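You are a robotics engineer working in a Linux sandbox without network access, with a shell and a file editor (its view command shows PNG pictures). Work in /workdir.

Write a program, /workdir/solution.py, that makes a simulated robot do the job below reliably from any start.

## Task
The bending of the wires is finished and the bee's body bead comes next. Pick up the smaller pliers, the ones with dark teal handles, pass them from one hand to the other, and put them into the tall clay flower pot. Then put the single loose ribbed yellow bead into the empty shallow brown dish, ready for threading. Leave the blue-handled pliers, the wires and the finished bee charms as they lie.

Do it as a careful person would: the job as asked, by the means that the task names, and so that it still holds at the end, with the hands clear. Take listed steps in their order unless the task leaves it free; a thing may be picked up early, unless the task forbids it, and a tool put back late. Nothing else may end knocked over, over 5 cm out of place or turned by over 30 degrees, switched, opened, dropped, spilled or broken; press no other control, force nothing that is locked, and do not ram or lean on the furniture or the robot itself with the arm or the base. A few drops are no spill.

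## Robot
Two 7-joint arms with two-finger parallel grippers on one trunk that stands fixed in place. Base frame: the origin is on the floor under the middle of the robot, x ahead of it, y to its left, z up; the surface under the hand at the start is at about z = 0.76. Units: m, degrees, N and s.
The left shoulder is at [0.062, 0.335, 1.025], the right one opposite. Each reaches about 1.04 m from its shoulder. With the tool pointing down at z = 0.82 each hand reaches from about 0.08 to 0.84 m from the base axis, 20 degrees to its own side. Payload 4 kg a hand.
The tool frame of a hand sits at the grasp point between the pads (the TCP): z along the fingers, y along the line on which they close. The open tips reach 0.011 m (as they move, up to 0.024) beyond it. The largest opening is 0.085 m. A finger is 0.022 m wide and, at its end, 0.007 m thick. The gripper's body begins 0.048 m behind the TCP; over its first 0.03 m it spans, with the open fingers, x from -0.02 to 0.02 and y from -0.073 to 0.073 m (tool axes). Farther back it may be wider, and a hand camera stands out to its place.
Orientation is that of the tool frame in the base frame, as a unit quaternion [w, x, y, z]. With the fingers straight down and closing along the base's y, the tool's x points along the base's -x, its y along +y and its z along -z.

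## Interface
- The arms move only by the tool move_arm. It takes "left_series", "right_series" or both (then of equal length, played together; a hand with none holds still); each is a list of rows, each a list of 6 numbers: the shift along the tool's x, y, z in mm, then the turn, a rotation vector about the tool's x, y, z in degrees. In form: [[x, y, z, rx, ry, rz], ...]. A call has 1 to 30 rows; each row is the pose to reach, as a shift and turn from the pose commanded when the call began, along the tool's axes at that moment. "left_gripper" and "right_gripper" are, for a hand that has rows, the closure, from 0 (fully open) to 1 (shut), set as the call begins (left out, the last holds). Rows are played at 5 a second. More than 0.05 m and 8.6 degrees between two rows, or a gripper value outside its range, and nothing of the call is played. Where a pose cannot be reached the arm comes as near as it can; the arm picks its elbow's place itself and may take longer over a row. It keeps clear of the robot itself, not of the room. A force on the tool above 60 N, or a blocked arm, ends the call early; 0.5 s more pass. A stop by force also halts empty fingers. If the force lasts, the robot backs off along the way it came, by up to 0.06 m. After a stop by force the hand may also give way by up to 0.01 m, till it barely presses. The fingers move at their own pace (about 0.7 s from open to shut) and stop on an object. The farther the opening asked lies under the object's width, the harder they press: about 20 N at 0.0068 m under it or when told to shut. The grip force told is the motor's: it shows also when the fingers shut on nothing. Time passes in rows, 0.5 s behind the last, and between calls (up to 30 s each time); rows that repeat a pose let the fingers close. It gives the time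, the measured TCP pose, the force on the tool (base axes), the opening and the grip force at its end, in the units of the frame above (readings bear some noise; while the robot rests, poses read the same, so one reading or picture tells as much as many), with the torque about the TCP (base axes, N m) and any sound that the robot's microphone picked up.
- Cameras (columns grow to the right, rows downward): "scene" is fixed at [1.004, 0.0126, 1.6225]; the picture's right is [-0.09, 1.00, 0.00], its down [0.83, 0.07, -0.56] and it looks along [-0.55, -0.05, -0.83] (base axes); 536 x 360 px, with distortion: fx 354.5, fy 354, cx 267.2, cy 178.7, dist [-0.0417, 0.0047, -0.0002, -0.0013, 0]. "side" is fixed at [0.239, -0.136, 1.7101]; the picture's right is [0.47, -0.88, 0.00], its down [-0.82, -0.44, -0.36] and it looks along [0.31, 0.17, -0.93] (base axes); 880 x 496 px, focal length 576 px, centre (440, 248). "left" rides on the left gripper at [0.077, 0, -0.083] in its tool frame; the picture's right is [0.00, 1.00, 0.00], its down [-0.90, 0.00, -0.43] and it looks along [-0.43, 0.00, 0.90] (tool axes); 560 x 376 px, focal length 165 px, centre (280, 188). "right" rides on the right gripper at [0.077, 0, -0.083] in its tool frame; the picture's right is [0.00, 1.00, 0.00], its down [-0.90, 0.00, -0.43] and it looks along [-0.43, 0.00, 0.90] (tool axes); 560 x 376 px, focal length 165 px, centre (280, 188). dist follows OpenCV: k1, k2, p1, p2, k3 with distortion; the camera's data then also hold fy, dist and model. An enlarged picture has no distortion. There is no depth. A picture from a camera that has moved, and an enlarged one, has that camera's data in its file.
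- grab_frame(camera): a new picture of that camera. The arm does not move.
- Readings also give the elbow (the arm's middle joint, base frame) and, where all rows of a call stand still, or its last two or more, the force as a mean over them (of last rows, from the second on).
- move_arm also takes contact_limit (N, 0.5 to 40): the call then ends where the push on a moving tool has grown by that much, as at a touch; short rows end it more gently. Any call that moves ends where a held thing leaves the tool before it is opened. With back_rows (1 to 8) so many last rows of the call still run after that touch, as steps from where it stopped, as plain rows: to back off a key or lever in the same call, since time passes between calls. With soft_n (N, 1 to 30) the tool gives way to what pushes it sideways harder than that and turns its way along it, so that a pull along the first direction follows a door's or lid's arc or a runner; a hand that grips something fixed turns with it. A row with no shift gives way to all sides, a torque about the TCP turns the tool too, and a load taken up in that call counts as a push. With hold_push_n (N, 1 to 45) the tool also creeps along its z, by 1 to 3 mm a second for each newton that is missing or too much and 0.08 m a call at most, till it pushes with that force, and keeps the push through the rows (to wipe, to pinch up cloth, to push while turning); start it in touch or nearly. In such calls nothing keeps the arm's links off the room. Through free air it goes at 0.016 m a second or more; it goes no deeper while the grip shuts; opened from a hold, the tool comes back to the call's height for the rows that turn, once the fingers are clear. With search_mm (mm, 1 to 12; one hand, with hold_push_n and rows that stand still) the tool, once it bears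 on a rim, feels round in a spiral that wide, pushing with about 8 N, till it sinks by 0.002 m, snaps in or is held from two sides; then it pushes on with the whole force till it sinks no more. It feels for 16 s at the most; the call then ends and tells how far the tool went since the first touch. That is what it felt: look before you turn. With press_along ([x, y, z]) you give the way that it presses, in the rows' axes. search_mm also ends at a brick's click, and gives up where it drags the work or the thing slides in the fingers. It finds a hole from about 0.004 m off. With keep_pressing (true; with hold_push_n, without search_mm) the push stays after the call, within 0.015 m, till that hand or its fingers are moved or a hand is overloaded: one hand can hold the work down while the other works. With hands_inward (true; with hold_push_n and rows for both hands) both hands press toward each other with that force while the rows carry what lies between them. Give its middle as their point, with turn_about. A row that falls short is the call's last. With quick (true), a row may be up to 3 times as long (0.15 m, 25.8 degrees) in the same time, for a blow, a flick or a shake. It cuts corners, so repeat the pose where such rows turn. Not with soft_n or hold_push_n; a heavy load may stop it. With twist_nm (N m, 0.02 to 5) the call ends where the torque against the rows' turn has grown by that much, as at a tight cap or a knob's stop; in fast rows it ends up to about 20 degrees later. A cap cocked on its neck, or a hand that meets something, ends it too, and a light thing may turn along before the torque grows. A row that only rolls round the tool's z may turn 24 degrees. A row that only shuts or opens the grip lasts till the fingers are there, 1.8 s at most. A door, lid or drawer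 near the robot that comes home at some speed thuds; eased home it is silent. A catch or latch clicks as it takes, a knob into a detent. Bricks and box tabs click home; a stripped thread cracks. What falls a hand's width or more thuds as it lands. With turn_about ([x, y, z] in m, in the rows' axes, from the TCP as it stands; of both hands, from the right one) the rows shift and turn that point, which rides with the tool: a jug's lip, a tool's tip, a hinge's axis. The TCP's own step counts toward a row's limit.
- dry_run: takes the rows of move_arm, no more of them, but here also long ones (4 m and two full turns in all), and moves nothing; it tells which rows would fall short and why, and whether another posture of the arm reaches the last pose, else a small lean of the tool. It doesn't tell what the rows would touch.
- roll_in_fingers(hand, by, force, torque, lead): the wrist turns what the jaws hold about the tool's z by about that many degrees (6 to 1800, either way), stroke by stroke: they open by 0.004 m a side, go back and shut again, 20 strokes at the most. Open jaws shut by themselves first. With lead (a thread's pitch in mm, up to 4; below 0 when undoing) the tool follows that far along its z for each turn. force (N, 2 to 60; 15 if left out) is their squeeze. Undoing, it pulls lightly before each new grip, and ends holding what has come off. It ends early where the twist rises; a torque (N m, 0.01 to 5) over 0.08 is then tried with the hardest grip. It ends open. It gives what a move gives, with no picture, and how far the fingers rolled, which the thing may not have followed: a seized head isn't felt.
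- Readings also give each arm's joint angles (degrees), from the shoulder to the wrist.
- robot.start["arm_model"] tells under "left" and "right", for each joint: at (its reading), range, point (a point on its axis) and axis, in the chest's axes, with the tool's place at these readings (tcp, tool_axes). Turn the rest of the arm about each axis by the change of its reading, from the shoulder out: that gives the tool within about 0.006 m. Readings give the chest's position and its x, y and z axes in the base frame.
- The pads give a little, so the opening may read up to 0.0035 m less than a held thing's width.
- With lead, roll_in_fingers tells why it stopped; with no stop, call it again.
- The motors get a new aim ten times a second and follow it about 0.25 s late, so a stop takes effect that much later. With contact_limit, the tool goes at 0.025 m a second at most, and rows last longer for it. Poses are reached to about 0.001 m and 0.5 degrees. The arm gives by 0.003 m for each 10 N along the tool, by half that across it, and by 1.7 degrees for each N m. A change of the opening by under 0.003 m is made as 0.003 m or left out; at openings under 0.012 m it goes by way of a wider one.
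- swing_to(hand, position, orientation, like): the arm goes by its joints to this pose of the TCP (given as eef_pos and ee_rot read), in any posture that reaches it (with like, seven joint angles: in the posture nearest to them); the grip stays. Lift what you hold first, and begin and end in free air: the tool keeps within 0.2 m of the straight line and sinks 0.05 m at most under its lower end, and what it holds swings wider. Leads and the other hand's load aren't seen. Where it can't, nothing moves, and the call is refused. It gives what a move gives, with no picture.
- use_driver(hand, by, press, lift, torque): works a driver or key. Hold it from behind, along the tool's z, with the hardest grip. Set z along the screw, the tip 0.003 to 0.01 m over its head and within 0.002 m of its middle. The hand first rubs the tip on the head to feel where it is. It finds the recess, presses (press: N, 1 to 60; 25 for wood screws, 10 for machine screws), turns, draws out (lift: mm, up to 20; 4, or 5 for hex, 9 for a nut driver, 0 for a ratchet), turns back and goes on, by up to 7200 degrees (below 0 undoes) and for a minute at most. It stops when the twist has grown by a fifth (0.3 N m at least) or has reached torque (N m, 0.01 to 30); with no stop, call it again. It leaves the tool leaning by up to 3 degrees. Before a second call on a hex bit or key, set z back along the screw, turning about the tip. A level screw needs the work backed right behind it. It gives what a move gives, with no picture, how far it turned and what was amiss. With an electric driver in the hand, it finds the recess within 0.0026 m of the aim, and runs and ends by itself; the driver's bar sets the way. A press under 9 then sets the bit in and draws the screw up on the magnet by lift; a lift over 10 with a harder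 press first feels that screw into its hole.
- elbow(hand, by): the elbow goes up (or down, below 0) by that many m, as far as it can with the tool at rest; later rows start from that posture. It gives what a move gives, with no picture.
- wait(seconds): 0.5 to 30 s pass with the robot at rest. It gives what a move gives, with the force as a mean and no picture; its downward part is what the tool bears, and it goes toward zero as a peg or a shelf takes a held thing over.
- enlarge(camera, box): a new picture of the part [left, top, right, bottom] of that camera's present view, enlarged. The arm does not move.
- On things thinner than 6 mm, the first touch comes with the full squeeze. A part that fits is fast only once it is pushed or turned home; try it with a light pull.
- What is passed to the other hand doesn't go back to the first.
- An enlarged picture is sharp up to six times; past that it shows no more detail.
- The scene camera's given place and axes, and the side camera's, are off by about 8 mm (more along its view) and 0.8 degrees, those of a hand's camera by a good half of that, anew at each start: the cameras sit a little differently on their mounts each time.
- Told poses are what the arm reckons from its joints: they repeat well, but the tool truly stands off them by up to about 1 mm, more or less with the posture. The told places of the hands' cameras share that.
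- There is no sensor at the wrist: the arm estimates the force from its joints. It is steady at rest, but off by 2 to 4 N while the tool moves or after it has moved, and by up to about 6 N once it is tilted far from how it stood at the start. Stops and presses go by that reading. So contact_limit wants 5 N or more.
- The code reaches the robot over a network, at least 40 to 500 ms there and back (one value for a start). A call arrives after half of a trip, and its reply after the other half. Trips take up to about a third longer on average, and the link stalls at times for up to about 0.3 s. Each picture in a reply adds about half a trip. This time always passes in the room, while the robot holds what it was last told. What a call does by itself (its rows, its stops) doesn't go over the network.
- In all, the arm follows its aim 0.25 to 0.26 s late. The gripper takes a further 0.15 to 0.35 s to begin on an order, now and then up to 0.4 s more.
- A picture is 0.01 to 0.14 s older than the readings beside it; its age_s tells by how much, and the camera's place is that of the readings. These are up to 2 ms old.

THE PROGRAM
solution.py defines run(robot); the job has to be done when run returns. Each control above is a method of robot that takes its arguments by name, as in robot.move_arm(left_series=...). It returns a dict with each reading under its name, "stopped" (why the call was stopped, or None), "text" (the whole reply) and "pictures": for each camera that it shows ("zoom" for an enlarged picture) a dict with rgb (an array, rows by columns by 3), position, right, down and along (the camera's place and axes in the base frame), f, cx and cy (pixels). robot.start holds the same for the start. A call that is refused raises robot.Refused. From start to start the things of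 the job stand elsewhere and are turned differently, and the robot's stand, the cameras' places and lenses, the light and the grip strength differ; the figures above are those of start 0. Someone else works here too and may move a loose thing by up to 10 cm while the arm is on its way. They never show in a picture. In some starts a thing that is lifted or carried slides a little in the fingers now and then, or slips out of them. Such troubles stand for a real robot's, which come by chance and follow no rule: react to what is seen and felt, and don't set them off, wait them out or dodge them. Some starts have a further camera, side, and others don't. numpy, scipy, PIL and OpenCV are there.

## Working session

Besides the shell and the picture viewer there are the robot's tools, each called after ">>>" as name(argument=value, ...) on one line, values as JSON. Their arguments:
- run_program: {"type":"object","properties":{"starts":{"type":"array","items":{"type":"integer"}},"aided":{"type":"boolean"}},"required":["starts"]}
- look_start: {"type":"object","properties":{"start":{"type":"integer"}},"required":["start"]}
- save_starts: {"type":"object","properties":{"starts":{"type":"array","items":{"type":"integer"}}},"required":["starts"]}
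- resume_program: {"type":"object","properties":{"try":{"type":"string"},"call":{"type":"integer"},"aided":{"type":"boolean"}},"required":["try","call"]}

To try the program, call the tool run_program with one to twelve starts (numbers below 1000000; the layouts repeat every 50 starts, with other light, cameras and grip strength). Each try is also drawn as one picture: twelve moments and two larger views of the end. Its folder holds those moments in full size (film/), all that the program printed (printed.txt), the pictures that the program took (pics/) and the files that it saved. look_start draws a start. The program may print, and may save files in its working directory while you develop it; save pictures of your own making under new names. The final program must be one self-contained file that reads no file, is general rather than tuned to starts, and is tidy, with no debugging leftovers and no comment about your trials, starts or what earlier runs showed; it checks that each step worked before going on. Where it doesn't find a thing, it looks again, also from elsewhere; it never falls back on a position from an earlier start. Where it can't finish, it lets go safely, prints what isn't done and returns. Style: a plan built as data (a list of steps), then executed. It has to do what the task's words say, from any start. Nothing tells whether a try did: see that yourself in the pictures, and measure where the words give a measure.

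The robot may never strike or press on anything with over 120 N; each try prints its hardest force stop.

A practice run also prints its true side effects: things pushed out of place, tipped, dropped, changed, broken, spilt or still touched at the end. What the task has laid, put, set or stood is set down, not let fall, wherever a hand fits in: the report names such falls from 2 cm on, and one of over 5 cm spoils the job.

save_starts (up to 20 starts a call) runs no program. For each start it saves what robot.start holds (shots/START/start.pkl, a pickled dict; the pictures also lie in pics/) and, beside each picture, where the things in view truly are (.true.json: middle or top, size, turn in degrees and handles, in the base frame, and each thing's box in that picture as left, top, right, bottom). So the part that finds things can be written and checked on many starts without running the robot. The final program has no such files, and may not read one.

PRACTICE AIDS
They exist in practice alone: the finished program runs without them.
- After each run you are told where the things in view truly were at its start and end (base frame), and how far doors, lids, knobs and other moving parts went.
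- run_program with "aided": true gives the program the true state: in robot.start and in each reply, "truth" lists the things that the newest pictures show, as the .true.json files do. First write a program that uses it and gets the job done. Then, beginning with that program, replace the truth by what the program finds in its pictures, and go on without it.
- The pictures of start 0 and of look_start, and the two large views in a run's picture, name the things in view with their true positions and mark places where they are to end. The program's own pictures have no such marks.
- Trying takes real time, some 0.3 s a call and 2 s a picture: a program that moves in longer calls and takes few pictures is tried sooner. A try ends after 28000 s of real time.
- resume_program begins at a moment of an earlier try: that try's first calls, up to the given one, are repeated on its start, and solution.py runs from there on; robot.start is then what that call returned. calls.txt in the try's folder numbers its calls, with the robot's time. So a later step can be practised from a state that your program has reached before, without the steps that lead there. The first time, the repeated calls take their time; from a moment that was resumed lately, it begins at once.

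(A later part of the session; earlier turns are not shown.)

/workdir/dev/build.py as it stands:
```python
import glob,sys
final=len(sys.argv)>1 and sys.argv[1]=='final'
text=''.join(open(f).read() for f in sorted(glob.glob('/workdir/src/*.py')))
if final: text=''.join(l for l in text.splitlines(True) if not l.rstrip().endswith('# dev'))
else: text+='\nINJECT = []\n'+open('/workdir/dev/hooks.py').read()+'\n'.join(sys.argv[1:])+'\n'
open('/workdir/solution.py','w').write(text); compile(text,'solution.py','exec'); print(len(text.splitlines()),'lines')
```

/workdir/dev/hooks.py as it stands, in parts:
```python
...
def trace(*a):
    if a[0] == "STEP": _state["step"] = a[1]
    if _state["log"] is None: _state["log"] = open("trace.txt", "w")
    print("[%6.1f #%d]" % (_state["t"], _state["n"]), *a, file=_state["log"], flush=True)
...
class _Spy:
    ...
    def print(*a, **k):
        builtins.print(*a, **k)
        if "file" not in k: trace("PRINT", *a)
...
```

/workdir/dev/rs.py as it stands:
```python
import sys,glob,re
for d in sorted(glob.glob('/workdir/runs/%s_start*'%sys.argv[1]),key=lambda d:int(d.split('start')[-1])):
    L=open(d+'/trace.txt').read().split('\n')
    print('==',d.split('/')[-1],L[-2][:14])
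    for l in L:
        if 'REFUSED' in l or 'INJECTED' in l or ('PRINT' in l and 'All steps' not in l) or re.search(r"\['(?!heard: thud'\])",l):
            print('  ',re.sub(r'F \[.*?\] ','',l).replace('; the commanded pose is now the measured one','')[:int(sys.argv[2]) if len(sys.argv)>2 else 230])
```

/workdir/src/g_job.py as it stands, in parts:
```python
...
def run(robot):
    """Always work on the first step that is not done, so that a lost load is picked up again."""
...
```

>>> run_program(starts=[35,13,7,21,28,40], aided=true)

```text
start 35: the program ran to its end; ended at 194 s after 93 calls; force stops 0; side effects: none; picture: runs/025_start35/film.png
truly, at the start (base frame, m): round nose pliers middle [0.947, -0.215, 0.764], turned -77.0 degrees; clay plant pot middle [0.496, 0.112, 0.816], turned -32.0 degrees; ribbed bead middle [0.695, -0.013, 0.766], turned 26.0 degrees; bead dish middle [0.598, -0.092, 0.771], turned -172.0 degrees
truly, at the end (base frame, m): round nose pliers middle [0.501, 0.1, 0.819], turned 62.0 degrees; clay plant pot middle [0.496, 0.112, 0.816], turned -32.0 degrees; ribbed bead middle [0.599, -0.092, 0.77], turned 24.0 degrees; bead dish middle [0.598, -0.092, 0.771], turned -172.0 degrees; rubber stamp middle [0.555, -0.622, 0.799], turned -10.0 degrees; order card middle [0.45, -0.618, 0.76], turned -2.0 degrees; pliers handle middle [0.476, 0.117, 0.83], turned to 22.6 degrees (shut 0.0, open 23.0); pair of wings middle [0.686, 0.524, 0.765], turned -87.0 degrees; wing dish middle [0.705, 0.525, 0.771], turned -90.0 degrees; pair of wings middle [0.705, 0.527, 0.765], turned -94.0 degrees; bee charm middle [0.719, -0.377, 0.765], turned -55.0 degrees; pair of wings middle [0.724, 0.525,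 0.765], turned -84.0 degrees; bee charm middle [0.726, -0.519, 0.765], turned -42.0 degrees; vise jaw middle [0.379, 0.77, 0.824], slid to 0.01 (shut 0.0, open 0.03); ink pad middle [0.525, -0.735, 0.768], turned -90.0 degrees
truly, parts that move: vise jaw slides from 0 (shut) to 30 (open) mm: 10 at the start, 10 to 10 on the way, 10 at the end; pliers handle turns from 0 (shut) to 23 (open) degrees: 22.6 at the start, -0 to 22.6 on the way, 22.6 at the end; scale tare button slides from 0 (shut) to 2 (open) mm: -0 at the start, -0 to -0 on the way, -0 at the end; stock drawer slides from 0 (shut) to 320 (open) mm: 0 at the start, 0 to 0 on the way, 0 at the end; pliers handle turns from 0 (shut) to 23 (open) degrees: -0 at the start, -0 to -0 on the way, -0 at the end; pliers handle turns from 0 (shut) to 34 (open) degrees: 0 at the start, 0 to 0 on the way, 0 at the end; tool drawer slides from 0 (shut) to 320 (open) mm: 0 at the start, 0 to 0 on the way, 0 at the end; pliers handle turns from 0 (shut) to 23 (open) degrees: -0 at the start, -0 to -0 on the way, -0 at the end
pick up the teal pliers: the teal pliers did not stay in place
put the pliers into the pot: test
put the pliers into the pot: test
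put the pliers into the pot: test
All steps are done.
t=194 calls=93

start 13: the program ran to its end; ended at 193 s after 89 calls; force stops 0; side effects: none; picture: runs/025_start13/film.png
truly, at the start (base frame, m): round nose pliers middle [0.792, -0.183, 0.764], turned 123.0 degrees; clay plant pot middle [0.326, 0.161, 0.816], turned 92.0 degrees; ribbed bead middle [0.714, -0.07, 0.766], turned -68.0 degrees; bead dish middle [0.486, -0.192, 0.771], turned 150.0 degrees; bee charm middle [0.569, -0.377, 0.765], turned -55.0 degrees; bee charm middle [0.576, -0.519, 0.765], turned -42.0 degrees; amber bead middle [0.695, -0.382, 0.77], turned -78.0 degrees; amber bead middle [0.702, -0.358, 0.77], turned 10.0 degrees; bead dish middle [0.71, -0.375, 0.771], turned -90.0 degrees; round bead middle [0.677, -0.471, 0.77], turned -80.0 degrees; amber bead middle [0.726, -0.361, 0.77], turned -70.0 degrees; rubber stamp middle [0.405, -0.622, 0.799], turned -10.0 degrees; round bead middle [0.671, -0.495, 0.77], turned -21.0 degrees; amber bead middle [0.723, -0.39, 0.77], turned -140.0 degrees; round bead middle [0.702, -0.467, 0.77], turned 55.0 degrees; round bead middle [0.692, -0.487, 0.77], turned -39.0 degrees
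truly, at the end (base frame, m): round nose pliers middle [0.315, 0.168, 0.819], turned -82.0 degrees; clay plant pot middle [0.326, 0.161, 0.816], turned 92.0 degrees; ribbed bead middle [0.485, -0.188, 0.77], turned -160.0 degrees; bead dish middle [0.486, -0.192, 0.771], turned 150.0 degrees; pair of wings middle [0.536, 0.524, 0.765], turned -87.0 degrees; bee charm middle [0.569, -0.377, 0.765], turned -55.0 degrees; wing dish middle [0.555, 0.525, 0.771], turned -90.0 degrees; pair of wings middle [0.555, 0.527, 0.765], turned -94.0 degrees; pair of wings middle [0.574, 0.525, 0.765], turned -84.0 degrees; bee charm middle [0.576, -0.519, 0.765], turned -42.0 degrees; rubber stamp middle [0.405, -0.622, 0.799], turned -10.0 degrees; pliers handle middle [0.345, 0.169, 0.83], turned to 22.6 degrees (shut 0.0, open 23.0); round bead middle [0.677, -0.471, 0.77], turned -80.0 degrees; round bead middle [0.671, -0.495, 0.77], turned -21.0 degrees; amber bead middle [0.695, -0.382, 0.77], turned -78.0 degrees; round bead middle [0.692, -0.487, 0.77], turned -39.0 degrees
truly, parts that move: punch lever turns from 0 (shut) to 24 (open) degrees: -0 at the start, -0 to -0 on the way, -0 at the end; punch drawer slides from 0 (shut) to 50 (open) mm: 0 at the start, 0 to 0 on the way, 0 at the end; pliers handle turns from 0 (shut) to 23 (open) degrees: 22.6 at the start, 22.6 to 22.6 on the way, 22.6 at the end; scale tare button slides from 0 (shut) to 2 (open) mm: -0 at the start, -0 to -0 on the way, -0 at the end; pliers handle turns from 0 (shut) to 34 (open) degrees: 0 at the start, 0 to 0 on the way, 0 at the end; pliers handle turns from 0 (shut) to 23 (open) degrees: -0 at the start, -0 to -0 on the way, -0 at the end; pliers handle turns from 0 (shut) to 23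 (open) degrees: -0 at the start, -0 to -0 on the way, -0 at the end; pliers handle turns from 0 (shut) to 23 (open) degrees: -0 at the start, -0 to -0 on the way, -0 at the end
put the pliers into the pot: test
put the pliers into the pot: test
put the pliers into the pot: test
All steps are done.
t=192 calls=89

start 7: the program ran to its end; ended at 259 s after 135 calls; force stops 0; side effects: none; picture: runs/025_start7/film.png
truly, at the start (base frame, m): round nose pliers middle [0.802, -0.157, 0.764], turned 97.0 degrees; clay plant pot middle [0.434, 0.22, 0.816], turned 100.0 degrees; ribbed bead middle [0.468, 0.108, 0.766], turned -146.0 degrees; bead dish middle [0.268, 0.011, 0.771], turned -1.0 degrees; pliers handle middle [0.616, 0.096, 0.765], turned to 0.0 degrees (shut 0.0, open 34.0); curved wire middle [0.633, 0.03, 0.76]; long nose pliers middle [0.621, 0.073, 0.765], turned -20.0 degrees; bee charm middle [0.519, -0.327, 0.765], turned -55.0 degrees
truly, at the end (base frame, m): round nose pliers middle [0.439, 0.245, 0.828], turned -101.0 degrees; clay plant pot middle [0.434, 0.22, 0.816], turned 100.0 degrees; ribbed bead middle [0.277, -0.006, 0.77], turned -147.0 degrees; bead dish middle [0.268, 0.011, 0.771], turned -1.0 degrees; pliers handle middle [0.41, 0.24, 0.839], turned to 22.6 degrees (shut 0.0, open 23.0); bee charm middle [0.526, -0.469, 0.765], turned -42.0 degrees; bee charm middle [0.519, -0.327, 0.765], turned -55.0 degrees; rubber stamp middle [0.355, -0.572, 0.799], turned -10.0 degrees; pair of wings middle [0.486, 0.574, 0.765], turned -87.0 degrees; wing dish middle [0.505, 0.575, 0.771], turned -90.0 degrees; pair of wings middle [0.505, 0.577, 0.765], turned -94.0 degrees; pair of wings middle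 [0.524, 0.575, 0.765], turned -84.0 degrees; round bead middle [0.642, -0.437, 0.77], turned -39.0 degrees; bead dish middle [0.64, -0.435, 0.771], turned -90.0 degrees; round bead middle [0.649, -0.454, 0.77], turned 3.0 degrees; round bead middle [0.652, -0.417, 0.77], turned 55.0 degrees
truly, parts that move: pliers handle turns from 0 (shut) to 34 (open) degrees: 0 at the start, 0 to 0 on the way, 0 at the end; punch lever turns from 0 (shut) to 24 (open) degrees: -0 at the start, -0 to -0 on the way, -0 at the end; punch ram slides from 0 (shut) to 9 (open) mm: -0 at the start, -0 to -0 on the way, -0 at the end; punch drawer slides from 0 (shut) to 50 (open) mm: 0 at the start, 0 to 0 on the way, 0 at the end; pliers handle turns from 0 (shut) to 23 (open) degrees: 22.6 at the start, -0 to 22.6 on the way, 22.6 at the end; scale tare button slides from 0 (shut) to 2 (open) mm: -0 at the start, -0 to -0 on the way, -0 at the end; pliers handle turns from 0 (shut) to 23 (open) degrees: 22.6 at the start, 22.6 to 22.6 on the way, 22.6 at the end; pliers handle turns from 0 (shut) to 34 (open) degrees: 0 at the start, 0 to 0 on the way, 0 at the end
pass the pliers to the other hand: it slipped out of the right hand
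pick up the teal pliers: the fingers did not close on the teal pliers as they should
pass the pliers to the other hand: it slipped out of the right hand
pass the pliers to the other hand: it slipped out of the right hand
put the pliers into the pot: test
put the pliers into the pot: test
put the pliers into the pot: test
All steps are done.
t=259 calls=135

start 21: the program ran to its end; ended at 166 s after 73 calls; force stops 0; side effects: none; picture: runs/025_start21/film.png
truly, at the start (base frame, m): round nose pliers middle [0.845, -0.182, 0.764], turned 9.0 degrees; clay plant pot middle [0.5, 0.281, 0.816], turned -98.0 degrees; ribbed bead middle [0.662, -0.018, 0.766], turned -91.0 degrees; bead dish middle [0.47, 0.105, 0.771], turned -134.0 degrees; order card middle [0.45, -0.618, 0.76], turned -2.0 degrees; rubber stamp middle [0.555, -0.622, 0.799], turned -10.0 degrees; ink pad middle [0.525, -0.735, 0.768], turned -90.0 degrees
truly, at the end (base frame, m): round nose pliers middle [0.482, 0.296, 0.826], turned -57.0 degrees; clay plant pot middle [0.5, 0.281, 0.816], turned -98.0 degrees; ribbed bead middle [0.472, 0.104, 0.77], turned -153.0 degrees; bead dish middle [0.47, 0.105, 0.771], turned -134.0 degrees; pliers handle middle [0.511, 0.307, 0.837], turned to 22.6 degrees (shut 0.0, open 23.0); rubber stamp middle [0.555, -0.622, 0.799], turned -10.0 degrees; order card middle [0.45, -0.618, 0.76], turned -2.0 degrees; pair of wings middle [0.686, 0.524, 0.765], turned -87.0 degrees; wing dish middle [0.705, 0.525, 0.771], turned -90.0 degrees; pair of wings middle [0.705, 0.527, 0.765], turned -94.0 degrees; bee charm middle [0.719, -0.377, 0.765], turned -55.0 degrees; pair of wings middle [0.724, 0.525, 0.765], turned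 -84.0 degrees; bee charm middle [0.726, -0.519, 0.765], turned -42.0 degrees; vise jaw middle [0.379, 0.77, 0.824], slid to 0.01 (shut 0.0, open 0.03); ink pad middle [0.525, -0.735, 0.768], turned -90.0 degrees
truly, parts that move: vise jaw slides from 0 (shut) to 30 (open) mm: 10 at the start, 10 to 10 on the way, 10 at the end; pliers handle turns from 0 (shut) to 23 (open) degrees: 22.6 at the start, 22.6 to 22.6 on the way, 22.6 at the end; pliers handle turns from 0 (shut) to 34 (open) degrees: 0 at the start, 0 to 0 on the way, 0 at the end; scale tare button slides from 0 (shut) to 2 (open) mm: -0 at the start, -0 to -0 on the way, -0 at the end; pliers handle turns from 0 (shut) to 23 (open) degrees: -0 at the start, -0 to -0 on the way, -0 at the end; pliers handle turns from 0 (shut) to 23 (open) degrees: -0 at the start, -0 to -0 on the way, -0 at the end; pliers handle turns from 0 (shut) to 23 (open) degrees: -0 at the start, -0 to 22.6 on the way, 22.6 at the end; stock drawer slides from 0 (shut) to 320 (open) mm: 0 at the start, 0 to 0 on the way, 0 at the end
put the pliers into the pot: test
put the pliers into the pot: test
put the pliers into the pot: test
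All steps are done.
t=166 calls=73

start 28: the program ran to its end; ended at 197 s after 82 calls; force stops 0; side effects: none; picture: runs/025_start28/film.png
truly, at the start (base frame, m): round nose pliers middle [0.936, -0.149, 0.764], turned 41.0 degrees; clay plant pot middle [0.582, 0.332, 0.816], turned -68.0 degrees; ribbed bead middle [0.668, 0.046, 0.766], turned 8.0 degrees; bead dish middle [0.582, -0.157, 0.771], turned 142.0 degrees
truly, at the end (base frame, m): round nose pliers middle [0.574, 0.338, 0.82], turned -54.0 degrees; clay plant pot middle [0.582, 0.332, 0.816], turned -68.0 degrees; ribbed bead middle [0.582, -0.159, 0.77], turned -44.0 degrees; bead dish middle [0.582, -0.157, 0.771], turned 142.0 degrees; pliers handle middle [0.601, 0.349, 0.834], turned to 22.6 degrees (shut 0.0, open 23.0); rubber stamp middle [0.555, -0.572, 0.799], turned -10.0 degrees; order card middle [0.45, -0.568, 0.76], turned -2.0 degrees; ink pad middle [0.525, -0.685, 0.768], turned -90.0 degrees; pair of wings middle [0.686, 0.574, 0.765], turned -87.0 degrees; bee charm middle [0.726, -0.469, 0.765], turned -42.0 degrees; wing dish middle [0.705, 0.575, 0.771], turned -90.0 degrees; pair of wings middle [0.705, 0.577, 0.765], turned -94.0 degrees; bee charm middle [0.719, -0.327, 0.765], turned -55.0 degrees; pair of wings middle [0.724, 0.575, 0.765], turned -84.0 degrees
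truly, parts that move: pliers handle turns from 0 (shut) to 23 (open) degrees: 22.6 at the start, 22.6 to 22.6 on the way, 22.6 at the end; scale tare button slides from 0 (shut) to 2 (open) mm: -0 at the start, -0 to -0 on the way, -0 at the end; pliers handle turns from 0 (shut) to 34 (open) degrees: 0 at the start, 0 to 0 on the way, 0 at the end; pliers handle turns from 0 (shut) to 23 (open) degrees: 22.6 at the start, 22.6 to 22.6 on the way, 22.6 at the end; pliers handle turns from 0 (shut) to 23 (open) degrees: 22.6 at the start, -0 to 22.6 on the way, 22.6 at the end; stock drawer slides from 0 (shut) to 320 (open) mm: 0 at the start, 0 to 0 on the way, 0 at the end; pliers handle turns from 0 (shut) to 23 (open) degrees: -0 at the start, -0 to -0 on the way, -0 at the end; pliers handle turns from 0 (shut) to 23 (open) degrees: -0 at the start, -0 to -0 on the way, -0 at the end
put the pliers into the pot: test
put the pliers into the pot: test
put the pliers into the pot: test
All steps are done.
t=197 calls=82

start 40: the program ran to its end; ended at 175 s after 76 calls; force stops 0; side effects: none; picture: runs/025_start40/film.png
truly, at the start (base frame, m): round nose pliers middle [0.936, -0.221, 0.764], turned 180.0 degrees; clay plant pot middle [0.692, 0.296, 0.816], turned 127.0 degrees; ribbed bead middle [0.844, -0.086, 0.766], turned 10.0 degrees; bead dish middle [0.657, -0.103, 0.771], turned -136.0 degrees
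truly, at the end (base frame, m): round nose pliers middle [0.679, 0.299, 0.82], turned -66.0 degrees; clay plant pot middle [0.692, 0.296, 0.816], turned 127.0 degrees; ribbed bead middle [0.654, -0.102, 0.77], turned -19.0 degrees; bead dish middle [0.657, -0.103, 0.771], turned -136.0 degrees; order card middle [0.55, -0.568, 0.76], turned -2.0 degrees; pliers handle middle [0.708, 0.309, 0.83], turned to 22.6 degrees (shut 0.0, open 23.0); rubber stamp middle [0.655, -0.572, 0.799], turned -10.0 degrees; ink pad middle [0.625, -0.685, 0.768], turned -90.0 degrees
truly, parts that move: pliers handle turns from 0 (shut) to 23 (open) degrees: 22.6 at the start, -0 to 22.6 on the way, 22.6 at the end; pliers handle turns from 0 (shut) to 23 (open) degrees: -0 at the start, -0 to -0 on the way, -0 at the end; pliers handle turns from 0 (shut) to 34 (open) degrees: 0 at the start, 0 to 0 on the way, 0 at the end; pliers handle turns from 0 (shut) to 23 (open) degrees: -0 at the start, -0 to -0 on the way, -0 at the end; pliers handle turns from 0 (shut) to 23 (open) degrees: -0 at the start, -0 to -0 on the way, -0 at the end; pliers handle turns from 0 (shut) to 23 (open) degrees: 22.6 at the start, 22.6 to 22.6 on the way, 22.6 at the end; pliers handle turns from 0 (shut) to 23 (open) degrees: 22.6 at the start, 22.6 to 22.6 on the way, 22.6 at the end; pliers handle turns from 0 (shut) to 23 (open) degrees: -0 at the start, -0 to -0 on the way, -0 at the end
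put the pliers into the pot: test
put the pliers into the pot: test
put the pliers into the pot: test
All steps are done.
t=175 calls=76
```

```bash
cd /workdir && python3 dev/rs.py 025 200; grep -h -A1 "carry" runs/025_start35/trace.txt | cut -c1-170 | head -30; grep -hE "fits|held pliers" runs/025_start*/trace.txt | cut -c1-200 | tail -40
```

```text
== 025_start7 [ 258.7 #135] 
   [  37.5 #19]   . move_arm right 30 [0.7815, -0.1383, 0.8546] o 0.0 [2, 72, -24, 24, 1, 79, 73] ['heard: thud', 'stopped in row 3 (right hand): the held thing left the tool']
   [  38.9 #20] PRINT pass the pliers to the other hand: it slipped out of the right hand
   [  61.5 #33] PRINT pick up the teal pliers: the fingers did not close on the teal pliers as they should
   [  84.8 #46]   . move_arm right 30 [0.7266, -0.1195, 0.8804] o 0.0 [11, 66, -20, 28, 12, 86, 77] ['heard: thud', 'stopped in row 4 (right hand): the held thing left the tool']
   [  86.1 #47] PRINT pass the pliers to the other hand: it slipped out of the right hand
   [ 110.1 #61]   . move_arm right 30 [0.7209, -0.1103, 0.8936] o 0.0 [11, 65, -21, 28, 13, 87, 76] ['heard: thud', 'stopped in row 5 (right hand): the held thing left the tool']
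   [ 111.5 #62] PRINT pass the pliers to the other hand: it slipped out of the right hand
   [ 163.6 #88] PRINT put the pliers into the pot: test
   [ 163.6 #88] PRINT put the pliers into the pot: test
   [ 163.6 #88] PRINT put the pliers into the pot: test
== 025_start13 [ 192.5 #89] P
   [  64.0 #28] PRINT put the pliers into the pot: test
   [  64.0 #28] PRINT put the pliers into the pot: test
   [  64.0 #28] PRINT put the pliers into the pot: test
== 025_start21 [ 166.0 #73] P
   [  59.6 #26] PRINT put the pliers into the pot: test
   [  59.6 #26] PRINT put the pliers into the pot: test
   [  59.6 #26] PRINT put the pliers into the pot: test
== 025_start28 [ 196.9 #82] P
   [  91.6 #39] PRINT put the pliers into the pot: test
   [  91.6 #39] PRINT put the pliers into the pot: test
   [  91.6 #39] PRINT put the pliers into the pot: test
== 025_start35 [ 193.8 #93] P
   [  55.8 #24] PRINT pick up the teal pliers: the teal pliers did not stay in place
   [  96.7 #45] PRINT put the pliers into the pot: test
   [  96.7 #45] PRINT put the pliers into the pot: test
   [  96.7 #45] PRINT put the pliers into the pot: test
== 025_start40 [ 174.8 #76] P
   [  66.6 #28] PRINT put the pliers into the pot: test
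   [  66.6 #28] PRINT put the pliers into the pot: test
   [  66.6 #28] PRINT put the pliers into the pot: test
[  34.0 #15] carry [ 0.677 -0.256  0.814] bend 43
[  41.2 #16]   . move_arm right 22 [0.6771, -0.257, 0.8129] o 0.0087 F [2.8, -2.4, -2.7] [-45, 68, -55, 109, -4, -12, 73] 
--
[  70.2 #33] carry [0.653 0.183 0.945] bend 72
[  76.3 #34]   . move_arm right 25 [0.654, 0.1825, 0.9441] o 0.0143 F [1.2, 0.2, -0.7] [10, 72, -44, 39, -20, 62, 87] 
--
[ 123.3 #59] carry [0.476 0.112 1.028] bend 93
[ 130.0 #60]   . move_arm left 26 [0.4753, 0.1117, 1.0276] o 0.0087 F [-1.8, -0.9, -0.5] [11, 35, 10, 75, -38, 95, -38] 
--
[ 174.8 #82] carry [ 0.586 -0.095  0.947] bend 64
[ 178.0 #83]   . move_arm right 12 [0.5861, -0.0959, 0.9468] o 0.0115 F [1.1, 0.4, -0.5] [15, 38, -16, 74, 11, 64, -7] 
[  46.6 #20]     held pliers [0.5005 0.0032 0.9404] -102 0.9300970873786408 hinge [ 3. -2. -2.] handle [-55.  -2.  -1.] half [-32.   9.  -2.] axis [-0.03 -0.04 -1.  ] now -0.0
[  46.6 #20] fits [0.93] (np.float64(0.007064680984135196), np.float64(4.435083137618018))
[  48.5 #22]     held pliers [0.501  0.0037 0.9401] -102 0.9501278772378516 hinge [ 3. -3. -1.] handle [-55.  -2.  -0.] half [-31.   7.  -1.] axis [-0.03 -0.03 -1.  ] now -0.0
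[  48.5 #22] fits [0.95] (np.float64(0.0006780259894325958), np.float64(1.0520653217984093))
[ 130.9 #60]     held pliers [0.3461 0.2037 0.9476] -103 0.9963235294117647 hinge [-1. -4. -4.] handle [-58. -12.  -2.] half [-32.  14.  -1.] axis [-0.04  0.04 -1.  ] now 22.6
[ 130.9 #60] fits [1.0] (np.float64(0.007442072258748143), np.float64(5.834450465696192))
[  43.6 #18]     held pliers [ 0.6026 -0.1004  0.9366] -60 1.0 hinge [ 0. -2. -3.] handle [-57.  -0.  -1.] half [-34.   9.  -2.] axis [-0.03 -0.03 -1.  ] now -0.0
[  43.6 #18] fits [1.0] (np.float64(0.0028076936399381476), np.float64(2.058679106729354))
[  45.5 #20]     held pliers [ 0.6022 -0.099   0.9363] -60 1.0 hinge [ 1. -2. -2.] handle [-57.  -0.  -1.] half [-34.   9.  -1.] axis [-0.01 -0.01 -1.  ] now -0.0
[  45.5 #20] fits [1.0] (np.float64(0.0012370434321805235), np.float64(1.7779403437110042))
[ 102.5 #44]     held pliers [0.5196 0.3001 0.9518] -89 0.9722222222222222 hinge [-1.  1. -2.] handle [-57. -11.   1.] half [-33.  17.  -0.] axis [-0.06  0.02 -1.  ] now 22.6
[ 102.5 #44] fits [0.97] (np.float64(0.005272177010325314), np.float64(5.365499670238341))
[  73.9 #31]     held pliers [0.604  0.0465 0.9334] -61 1.0 hinge [ 1. -1. -3.] handle [-56.  -0.  -2.] half [-33.  10.  -4.] axis [-0.03 -0.03 -1.  ] now -0.0
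[  73.9 #31] fits [1.0] (np.float64(0.005261076918449255), np.float64(1.2784826166659318))
[  75.9 #33]     held pliers [0.6036 0.047  0.9326] -61 1.0 hinge [ 0. -0. -3.] handle [-57.   0.  -2.] half [-33.  10.  -3.] axis [-0.02 -0.01 -1.  ] now -0.0
[  75.9 #33] fits [1.0] (np.float64(0.0008654055834995895), np.float64(1.5229874417881448))
[ 134.4 #56]     held pliers [0.5962 0.3534 0.9528] -111 1.0 hinge [-1.  3.  1.] handle [-58. -10.   1.] half [-33.  19.  -0.] axis [ 0.02 -0.04 -1.  ] now 22.6
[ 134.4 #56] fits [1.0] (np.float64(0.0035395787960985493), np.float64(4.738341949228028))
[  79.0 #37]     held pliers [0.6531 0.2011 0.9357] -79 0.9960861056751468 hinge [ 3. -3. -2.] handle [-56.  -1.  -1.] half [-32.   8.  -2.] axis [-0.02 -0.03 -1.  ] now -0.0
[  79.0 #37] fits [1.0] (np.float64(0.0033443658868736316), np.float64(7.534761427966693))
[  80.9 #39]     held pliers [0.6533 0.2014 0.9354] -78 0.9974391805377721 hinge [ 2. -3. -3.] handle [-56.  -1.  -1.] half [-32.   8.  -2.] axis [-0.03 -0.03 -1.  ] now -0.0
[  80.9 #39] fits [1.0] (np.float64(0.00039217094790153933), np.float64(0.7381434301915532))
[ 134.4 #64]     held pliers [0.4569 0.1223 0.9487] 10 1.0 hinge [ 2.  1. -1.] handle [-55. -10.  -1.] half [-30.  18.  -1.] axis [-0.   -0.01 -1.  ] now 22.6
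[ 134.4 #64] fits [1.0] (np.float64(0.004700623973321115), np.float64(4.230072499528278))
[  47.3 #20]     held pliers [0.7001 0.099  0.9386] -81 1.0 hinge [ 2.  0. -5.] handle [-57.   0.  -4.] half [-33.  10.  -4.] axis [-0.03 -0.03 -0.99] now -0.0
[  47.3 #20] fits [1.0] (np.float64(0.004694712275858682), np.float64(3.123211393867478))
[  49.6 #22]     held pliers [0.7002 0.0989 0.9382] -81 1.0 hinge [ 1.  0. -4.] handle [-57.   1.  -3.] half [-34.  10.  -3.] axis [-0.04 -0.02 -1.  ] now -0.0
[  49.6 #22] fits [1.0] (np.float64(0.00033350496432893716), np.float64(0.7524014473843894))
[ 110.7 #47]     held pliers [0.677  0.3201 0.9502] -52 0.9981203007518797 hinge [ 1. -0. -3.] handle [-56. -11.  -3.] half [-31.  17.  -2.] axis [-0.01  0.02 -1.  ] now 22.6
[ 110.7 #47] fits [1.0] (np.float64(0.004692587367609995), np.float64(3.5368940998952625))
[ 146.9 #80]     held pliers [ 0.5507 -0.0013  0.9409] -112 0.9146110056925996 hinge [ 2. -3. -5.] handle [-56.   1.  -2.] half [-33.  10.  -4.] axis [-0.07 -0.03 -1.  ] now -0.0
[ 146.9 #80] fits [0.91] (np.float64(0.006454144258158139), np.float64(6.571306959850155))
[ 148.8 #82]     held pliers [5.508e-01 1.000e-04 9.394e-01] -113 0.9405815423514539 hinge [ 2. -2. -4.] handle [-57.   1.  -2.] half [-33.  10.  -3.] axis [-0.03 -0.01 -1.  ] now -0.0
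[ 148.8 #82] fits [0.94] (np.float64(0.001994963520127988), np.float64(2.9105313433600584))
[ 200.1 #105]     held pliers [0.4089 0.2305 0.9551] -48 0.9961464354527938 hinge [ 3. -0. -6.] handle [-53.  11.  -1.] half [-27. -17.  -4.] axis [ 0.07 -0.04  1.  ] now 22.6
[ 200.1 #105] fits [1.0] (np.float64(0.00655751329412976), np.float64(4.5548642899117855))
```

View /workdir/runs/025_start7/film.png

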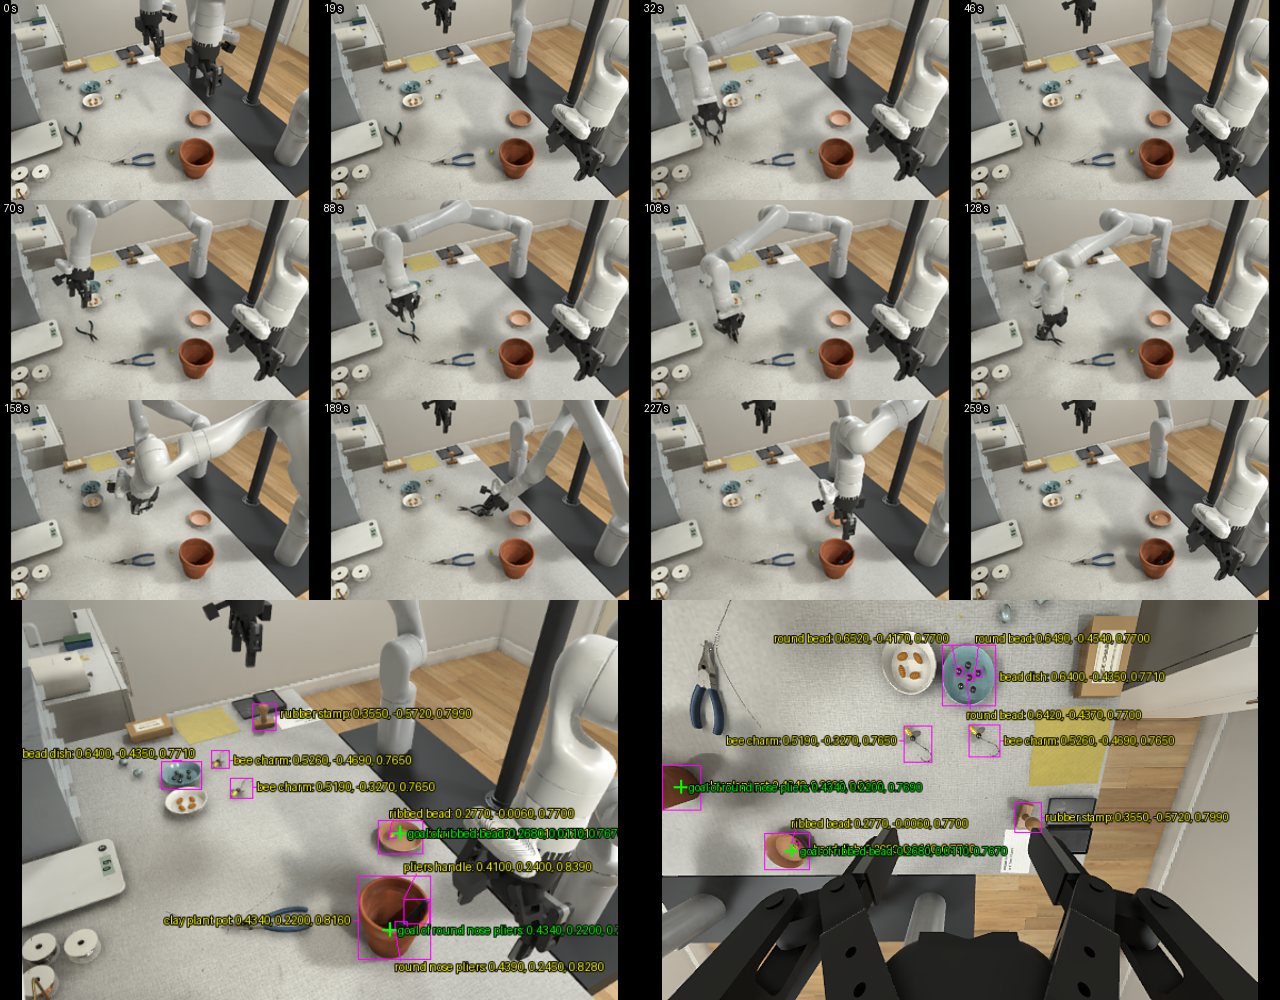

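```bash
cd /workdir && cat > dev/slipstats.py <<'EOF'
import re,glob,collections,numpy as np
rows=[]
for f in sorted(glob.glob('runs/0[12]*_start*/trace.txt')):
    L=open(f).read().splitlines(); run=f.split('/')[1]
    if int(run[:3])<12: continue
    cur=None
    for l in L:
        m=re.search(r'grasp (left|right) Site\(point=array\(\[(.*?)\]\), along=([-\d.]+), width=([\d.]+), cost=[\d.]+\) ([-\d]+) ([\d.]+) ([-\d]+) ([-\d.e]+)',l)
        if m: g=dict(run=run,width=float(m[4]),pitch=int(m[5]),skew=int(m[7]),lean=round(float(m[8])),slip=None)
        m=re.search(r'gripped ([\d.]+)',l)
        if m: g['o']=float(m[1]); cur=g; rows.append(g)
        if 'taken' in l: 
            cur=dict(run=run,width=-1,pitch=0,skew=0,lean=0,slip=None,o=0); rows.append(cur)
        m=re.search(r'stopped in row (\d+).*held thing left',l)
        if m and cur is not None: cur['slip']=int(m[1])
for w,name in ((0.0145,'joint'),(0.0096,'handle'),(-1,'taken'),(0.0105,'bead')):
    R=[r for r in rows if r['width']==w and (w!=0.0145 or r['o']>0.009)]
    print(name,len(R),'slips',sum(r['slip'] is not None for r in R))
    if w==0.0145:
        for lo,hi in ((-41,-25),(-25,-10),(-10,-1),(-1,1),(1,13),(13,23)):
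            S=[r for r in R if lo<=r['lean']<hi]; print('  lean',lo,hi,len(S),sum(r['slip'] is not None for r in S))
    for r in R:
        if r['slip'] is not None: print('    ',r)
EOF
python3 dev/slipstats.py; grep -E "grasp|gripped" runs/025_start7/trace.txt | cut -c1-170
```

```text
joint 98 slips 8
  lean -41 -25 9 0
  lean -25 -10 11 1
  lean -10 -1 2 2
  lean -1 1 44 0
  lean 1 13 12 2
  lean 13 23 17 3
     {'run': '013_start44', 'width': 0.0145, 'pitch': 18, 'skew': 0, 'lean': 18, 'slip': 16, 'o': 0.0144}
     {'run': '014_start24', 'width': 0.0145, 'pitch': 12, 'skew': 0, 'lean': -12, 'slip': 5, 'o': 0.0145}
     {'run': '014_start24', 'width': 0.0145, 'pitch': 6, 'skew': 0, 'lean': -6, 'slip': 7, 'o': 0.0147}
     {'run': '015_start106', 'width': 0.0145, 'pitch': 6, 'skew': 0, 'lean': -6, 'slip': 6, 'o': 0.0152}
     {'run': '016_start144', 'width': 0.0145, 'pitch': 22, 'skew': -8, 'lean': 22, 'slip': 10, 'o': 0.0129}
     {'run': '025_start7', 'width': 0.0145, 'pitch': 22, 'skew': -4, 'lean': 22, 'slip': 3, 'o': 0.0144}
     {'run': '025_start7', 'width': 0.0145, 'pitch': 6, 'skew': -4, 'lean': 6, 'slip': 4, 'o': 0.0144}
     {'run': '025_start7', 'width': 0.0145, 'pitch': 6, 'skew': -4, 'lean': 6, 'slip': 5, 'o': 0.0144}
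handle 43 slips 4
     {'run': '022_start13', 'width': 0.0096, 'pitch': 42, 'skew': 0, 'lean': 42, 'slip': 6, 'o': 0.0087}
     {'run': '024_start35', 'width': 0.0096, 'pitch': 38, 'skew': 0, 'lean': 38, 'slip': 4, 'o': 0.0087}
     {'run': '024_start44', 'width': 0.0096, 'pitch': 38, 'skew': 0, 'lean': 38, 'slip': 4, 'o': 0.0088}
     {'run': '024_start44', 'width': 0.0096, 'pitch': 38, 'skew': 0, 'lean': 38, 'slip': 3, 'o': 0.0088}
taken 75 slips 2
     {'run': '022_start7', 'width': -1, 'pitch': 0, 'skew': 0, 'lean': 0, 'slip': 11, 'o': 0}
     {'run': '024_start44', 'width': -1, 'pitch': 0, 'skew': 0, 'lean': 0, 'slip': 13, 'o': 0}
bead 69 slips 0
[  24.8 #13] grasp right Site(point=array([0., 0., 0.]), along=0.0, width=0.0145, cost=0.0) 22 0.0425 -4 22.000000000000004 1.6382520607656843
[  36.0 #18] gripped 0.0144 [0.0004 0.0003 0.0006]
[  50.3 #28] grasp right Site(point=array([0., 0., 0.]), along=0.0, width=0.0145, cost=0.0) 22 0.0425 -4 22.0 1.3329135076680925
[  61.5 #33] gripped 0.0 [0.0005 0.0002 0.0002]
[  71.8 #40] grasp right Site(point=array([0., 0., 0.]), along=0.0, width=0.0145, cost=0.0) 6 0.0425 -4 6.000000000000001 0.9547476444729173
[  83.0 #45] gripped 0.0144 [-0.0002  0.0005  0.0001]
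[  97.4 #55] grasp right Site(point=array([0., 0., 0.]), along=0.0, width=0.0145, cost=0.0) 6 0.0425 -4 6.000000000000001 0.7762471088643268
[ 108.2 #60] gripped 0.0144 [-0.0001  0.0003 -0.0003]
[ 122.9 #70] grasp right Site(point=array([0., 0., 0.]), along=0.0, width=0.0145, cost=0.0) 12 0.050499999999999996 0 -12.000000000000002 1.0848704947855283
[ 134.3 #75] gripped 0.0144 [ 0.0001 -0.0001  0.    ]
[ 179.1 #95] grasp left Site(point=array([-0.066 ,  0.0325,  0.    ]), along=-4.0, width=0.0096, cost=2.0) 42 0.0296 0 41.87445467898325 3.032746304251959
[ 189.3 #100] gripped 0.0089 [-0.0001 -0.0001  0.0003]
[ 228.6 #119] grasp left Site(point=array([0., 0., 0.]), along=90.0, width=0.0195, cost=2.0) -24 0.0395 0 4.6065493060748735e-15 2.3298899803724282
[ 239.0 #124] gripped 0.02 [ 0.0003 -0.     -0.    ]
```

```bash
cd /workdir && python3 dev/build.py final && python3 dev/lint.py; grep -nE "trace|imwrite|truth|INJECT|open\(" solution.py; cp solution.py dev/final_026.py; md5sum solution.py
```

```text
1489 lines
unused def run
dde134a8645cc93a006c2774d7d0ebbe  solution.py
```

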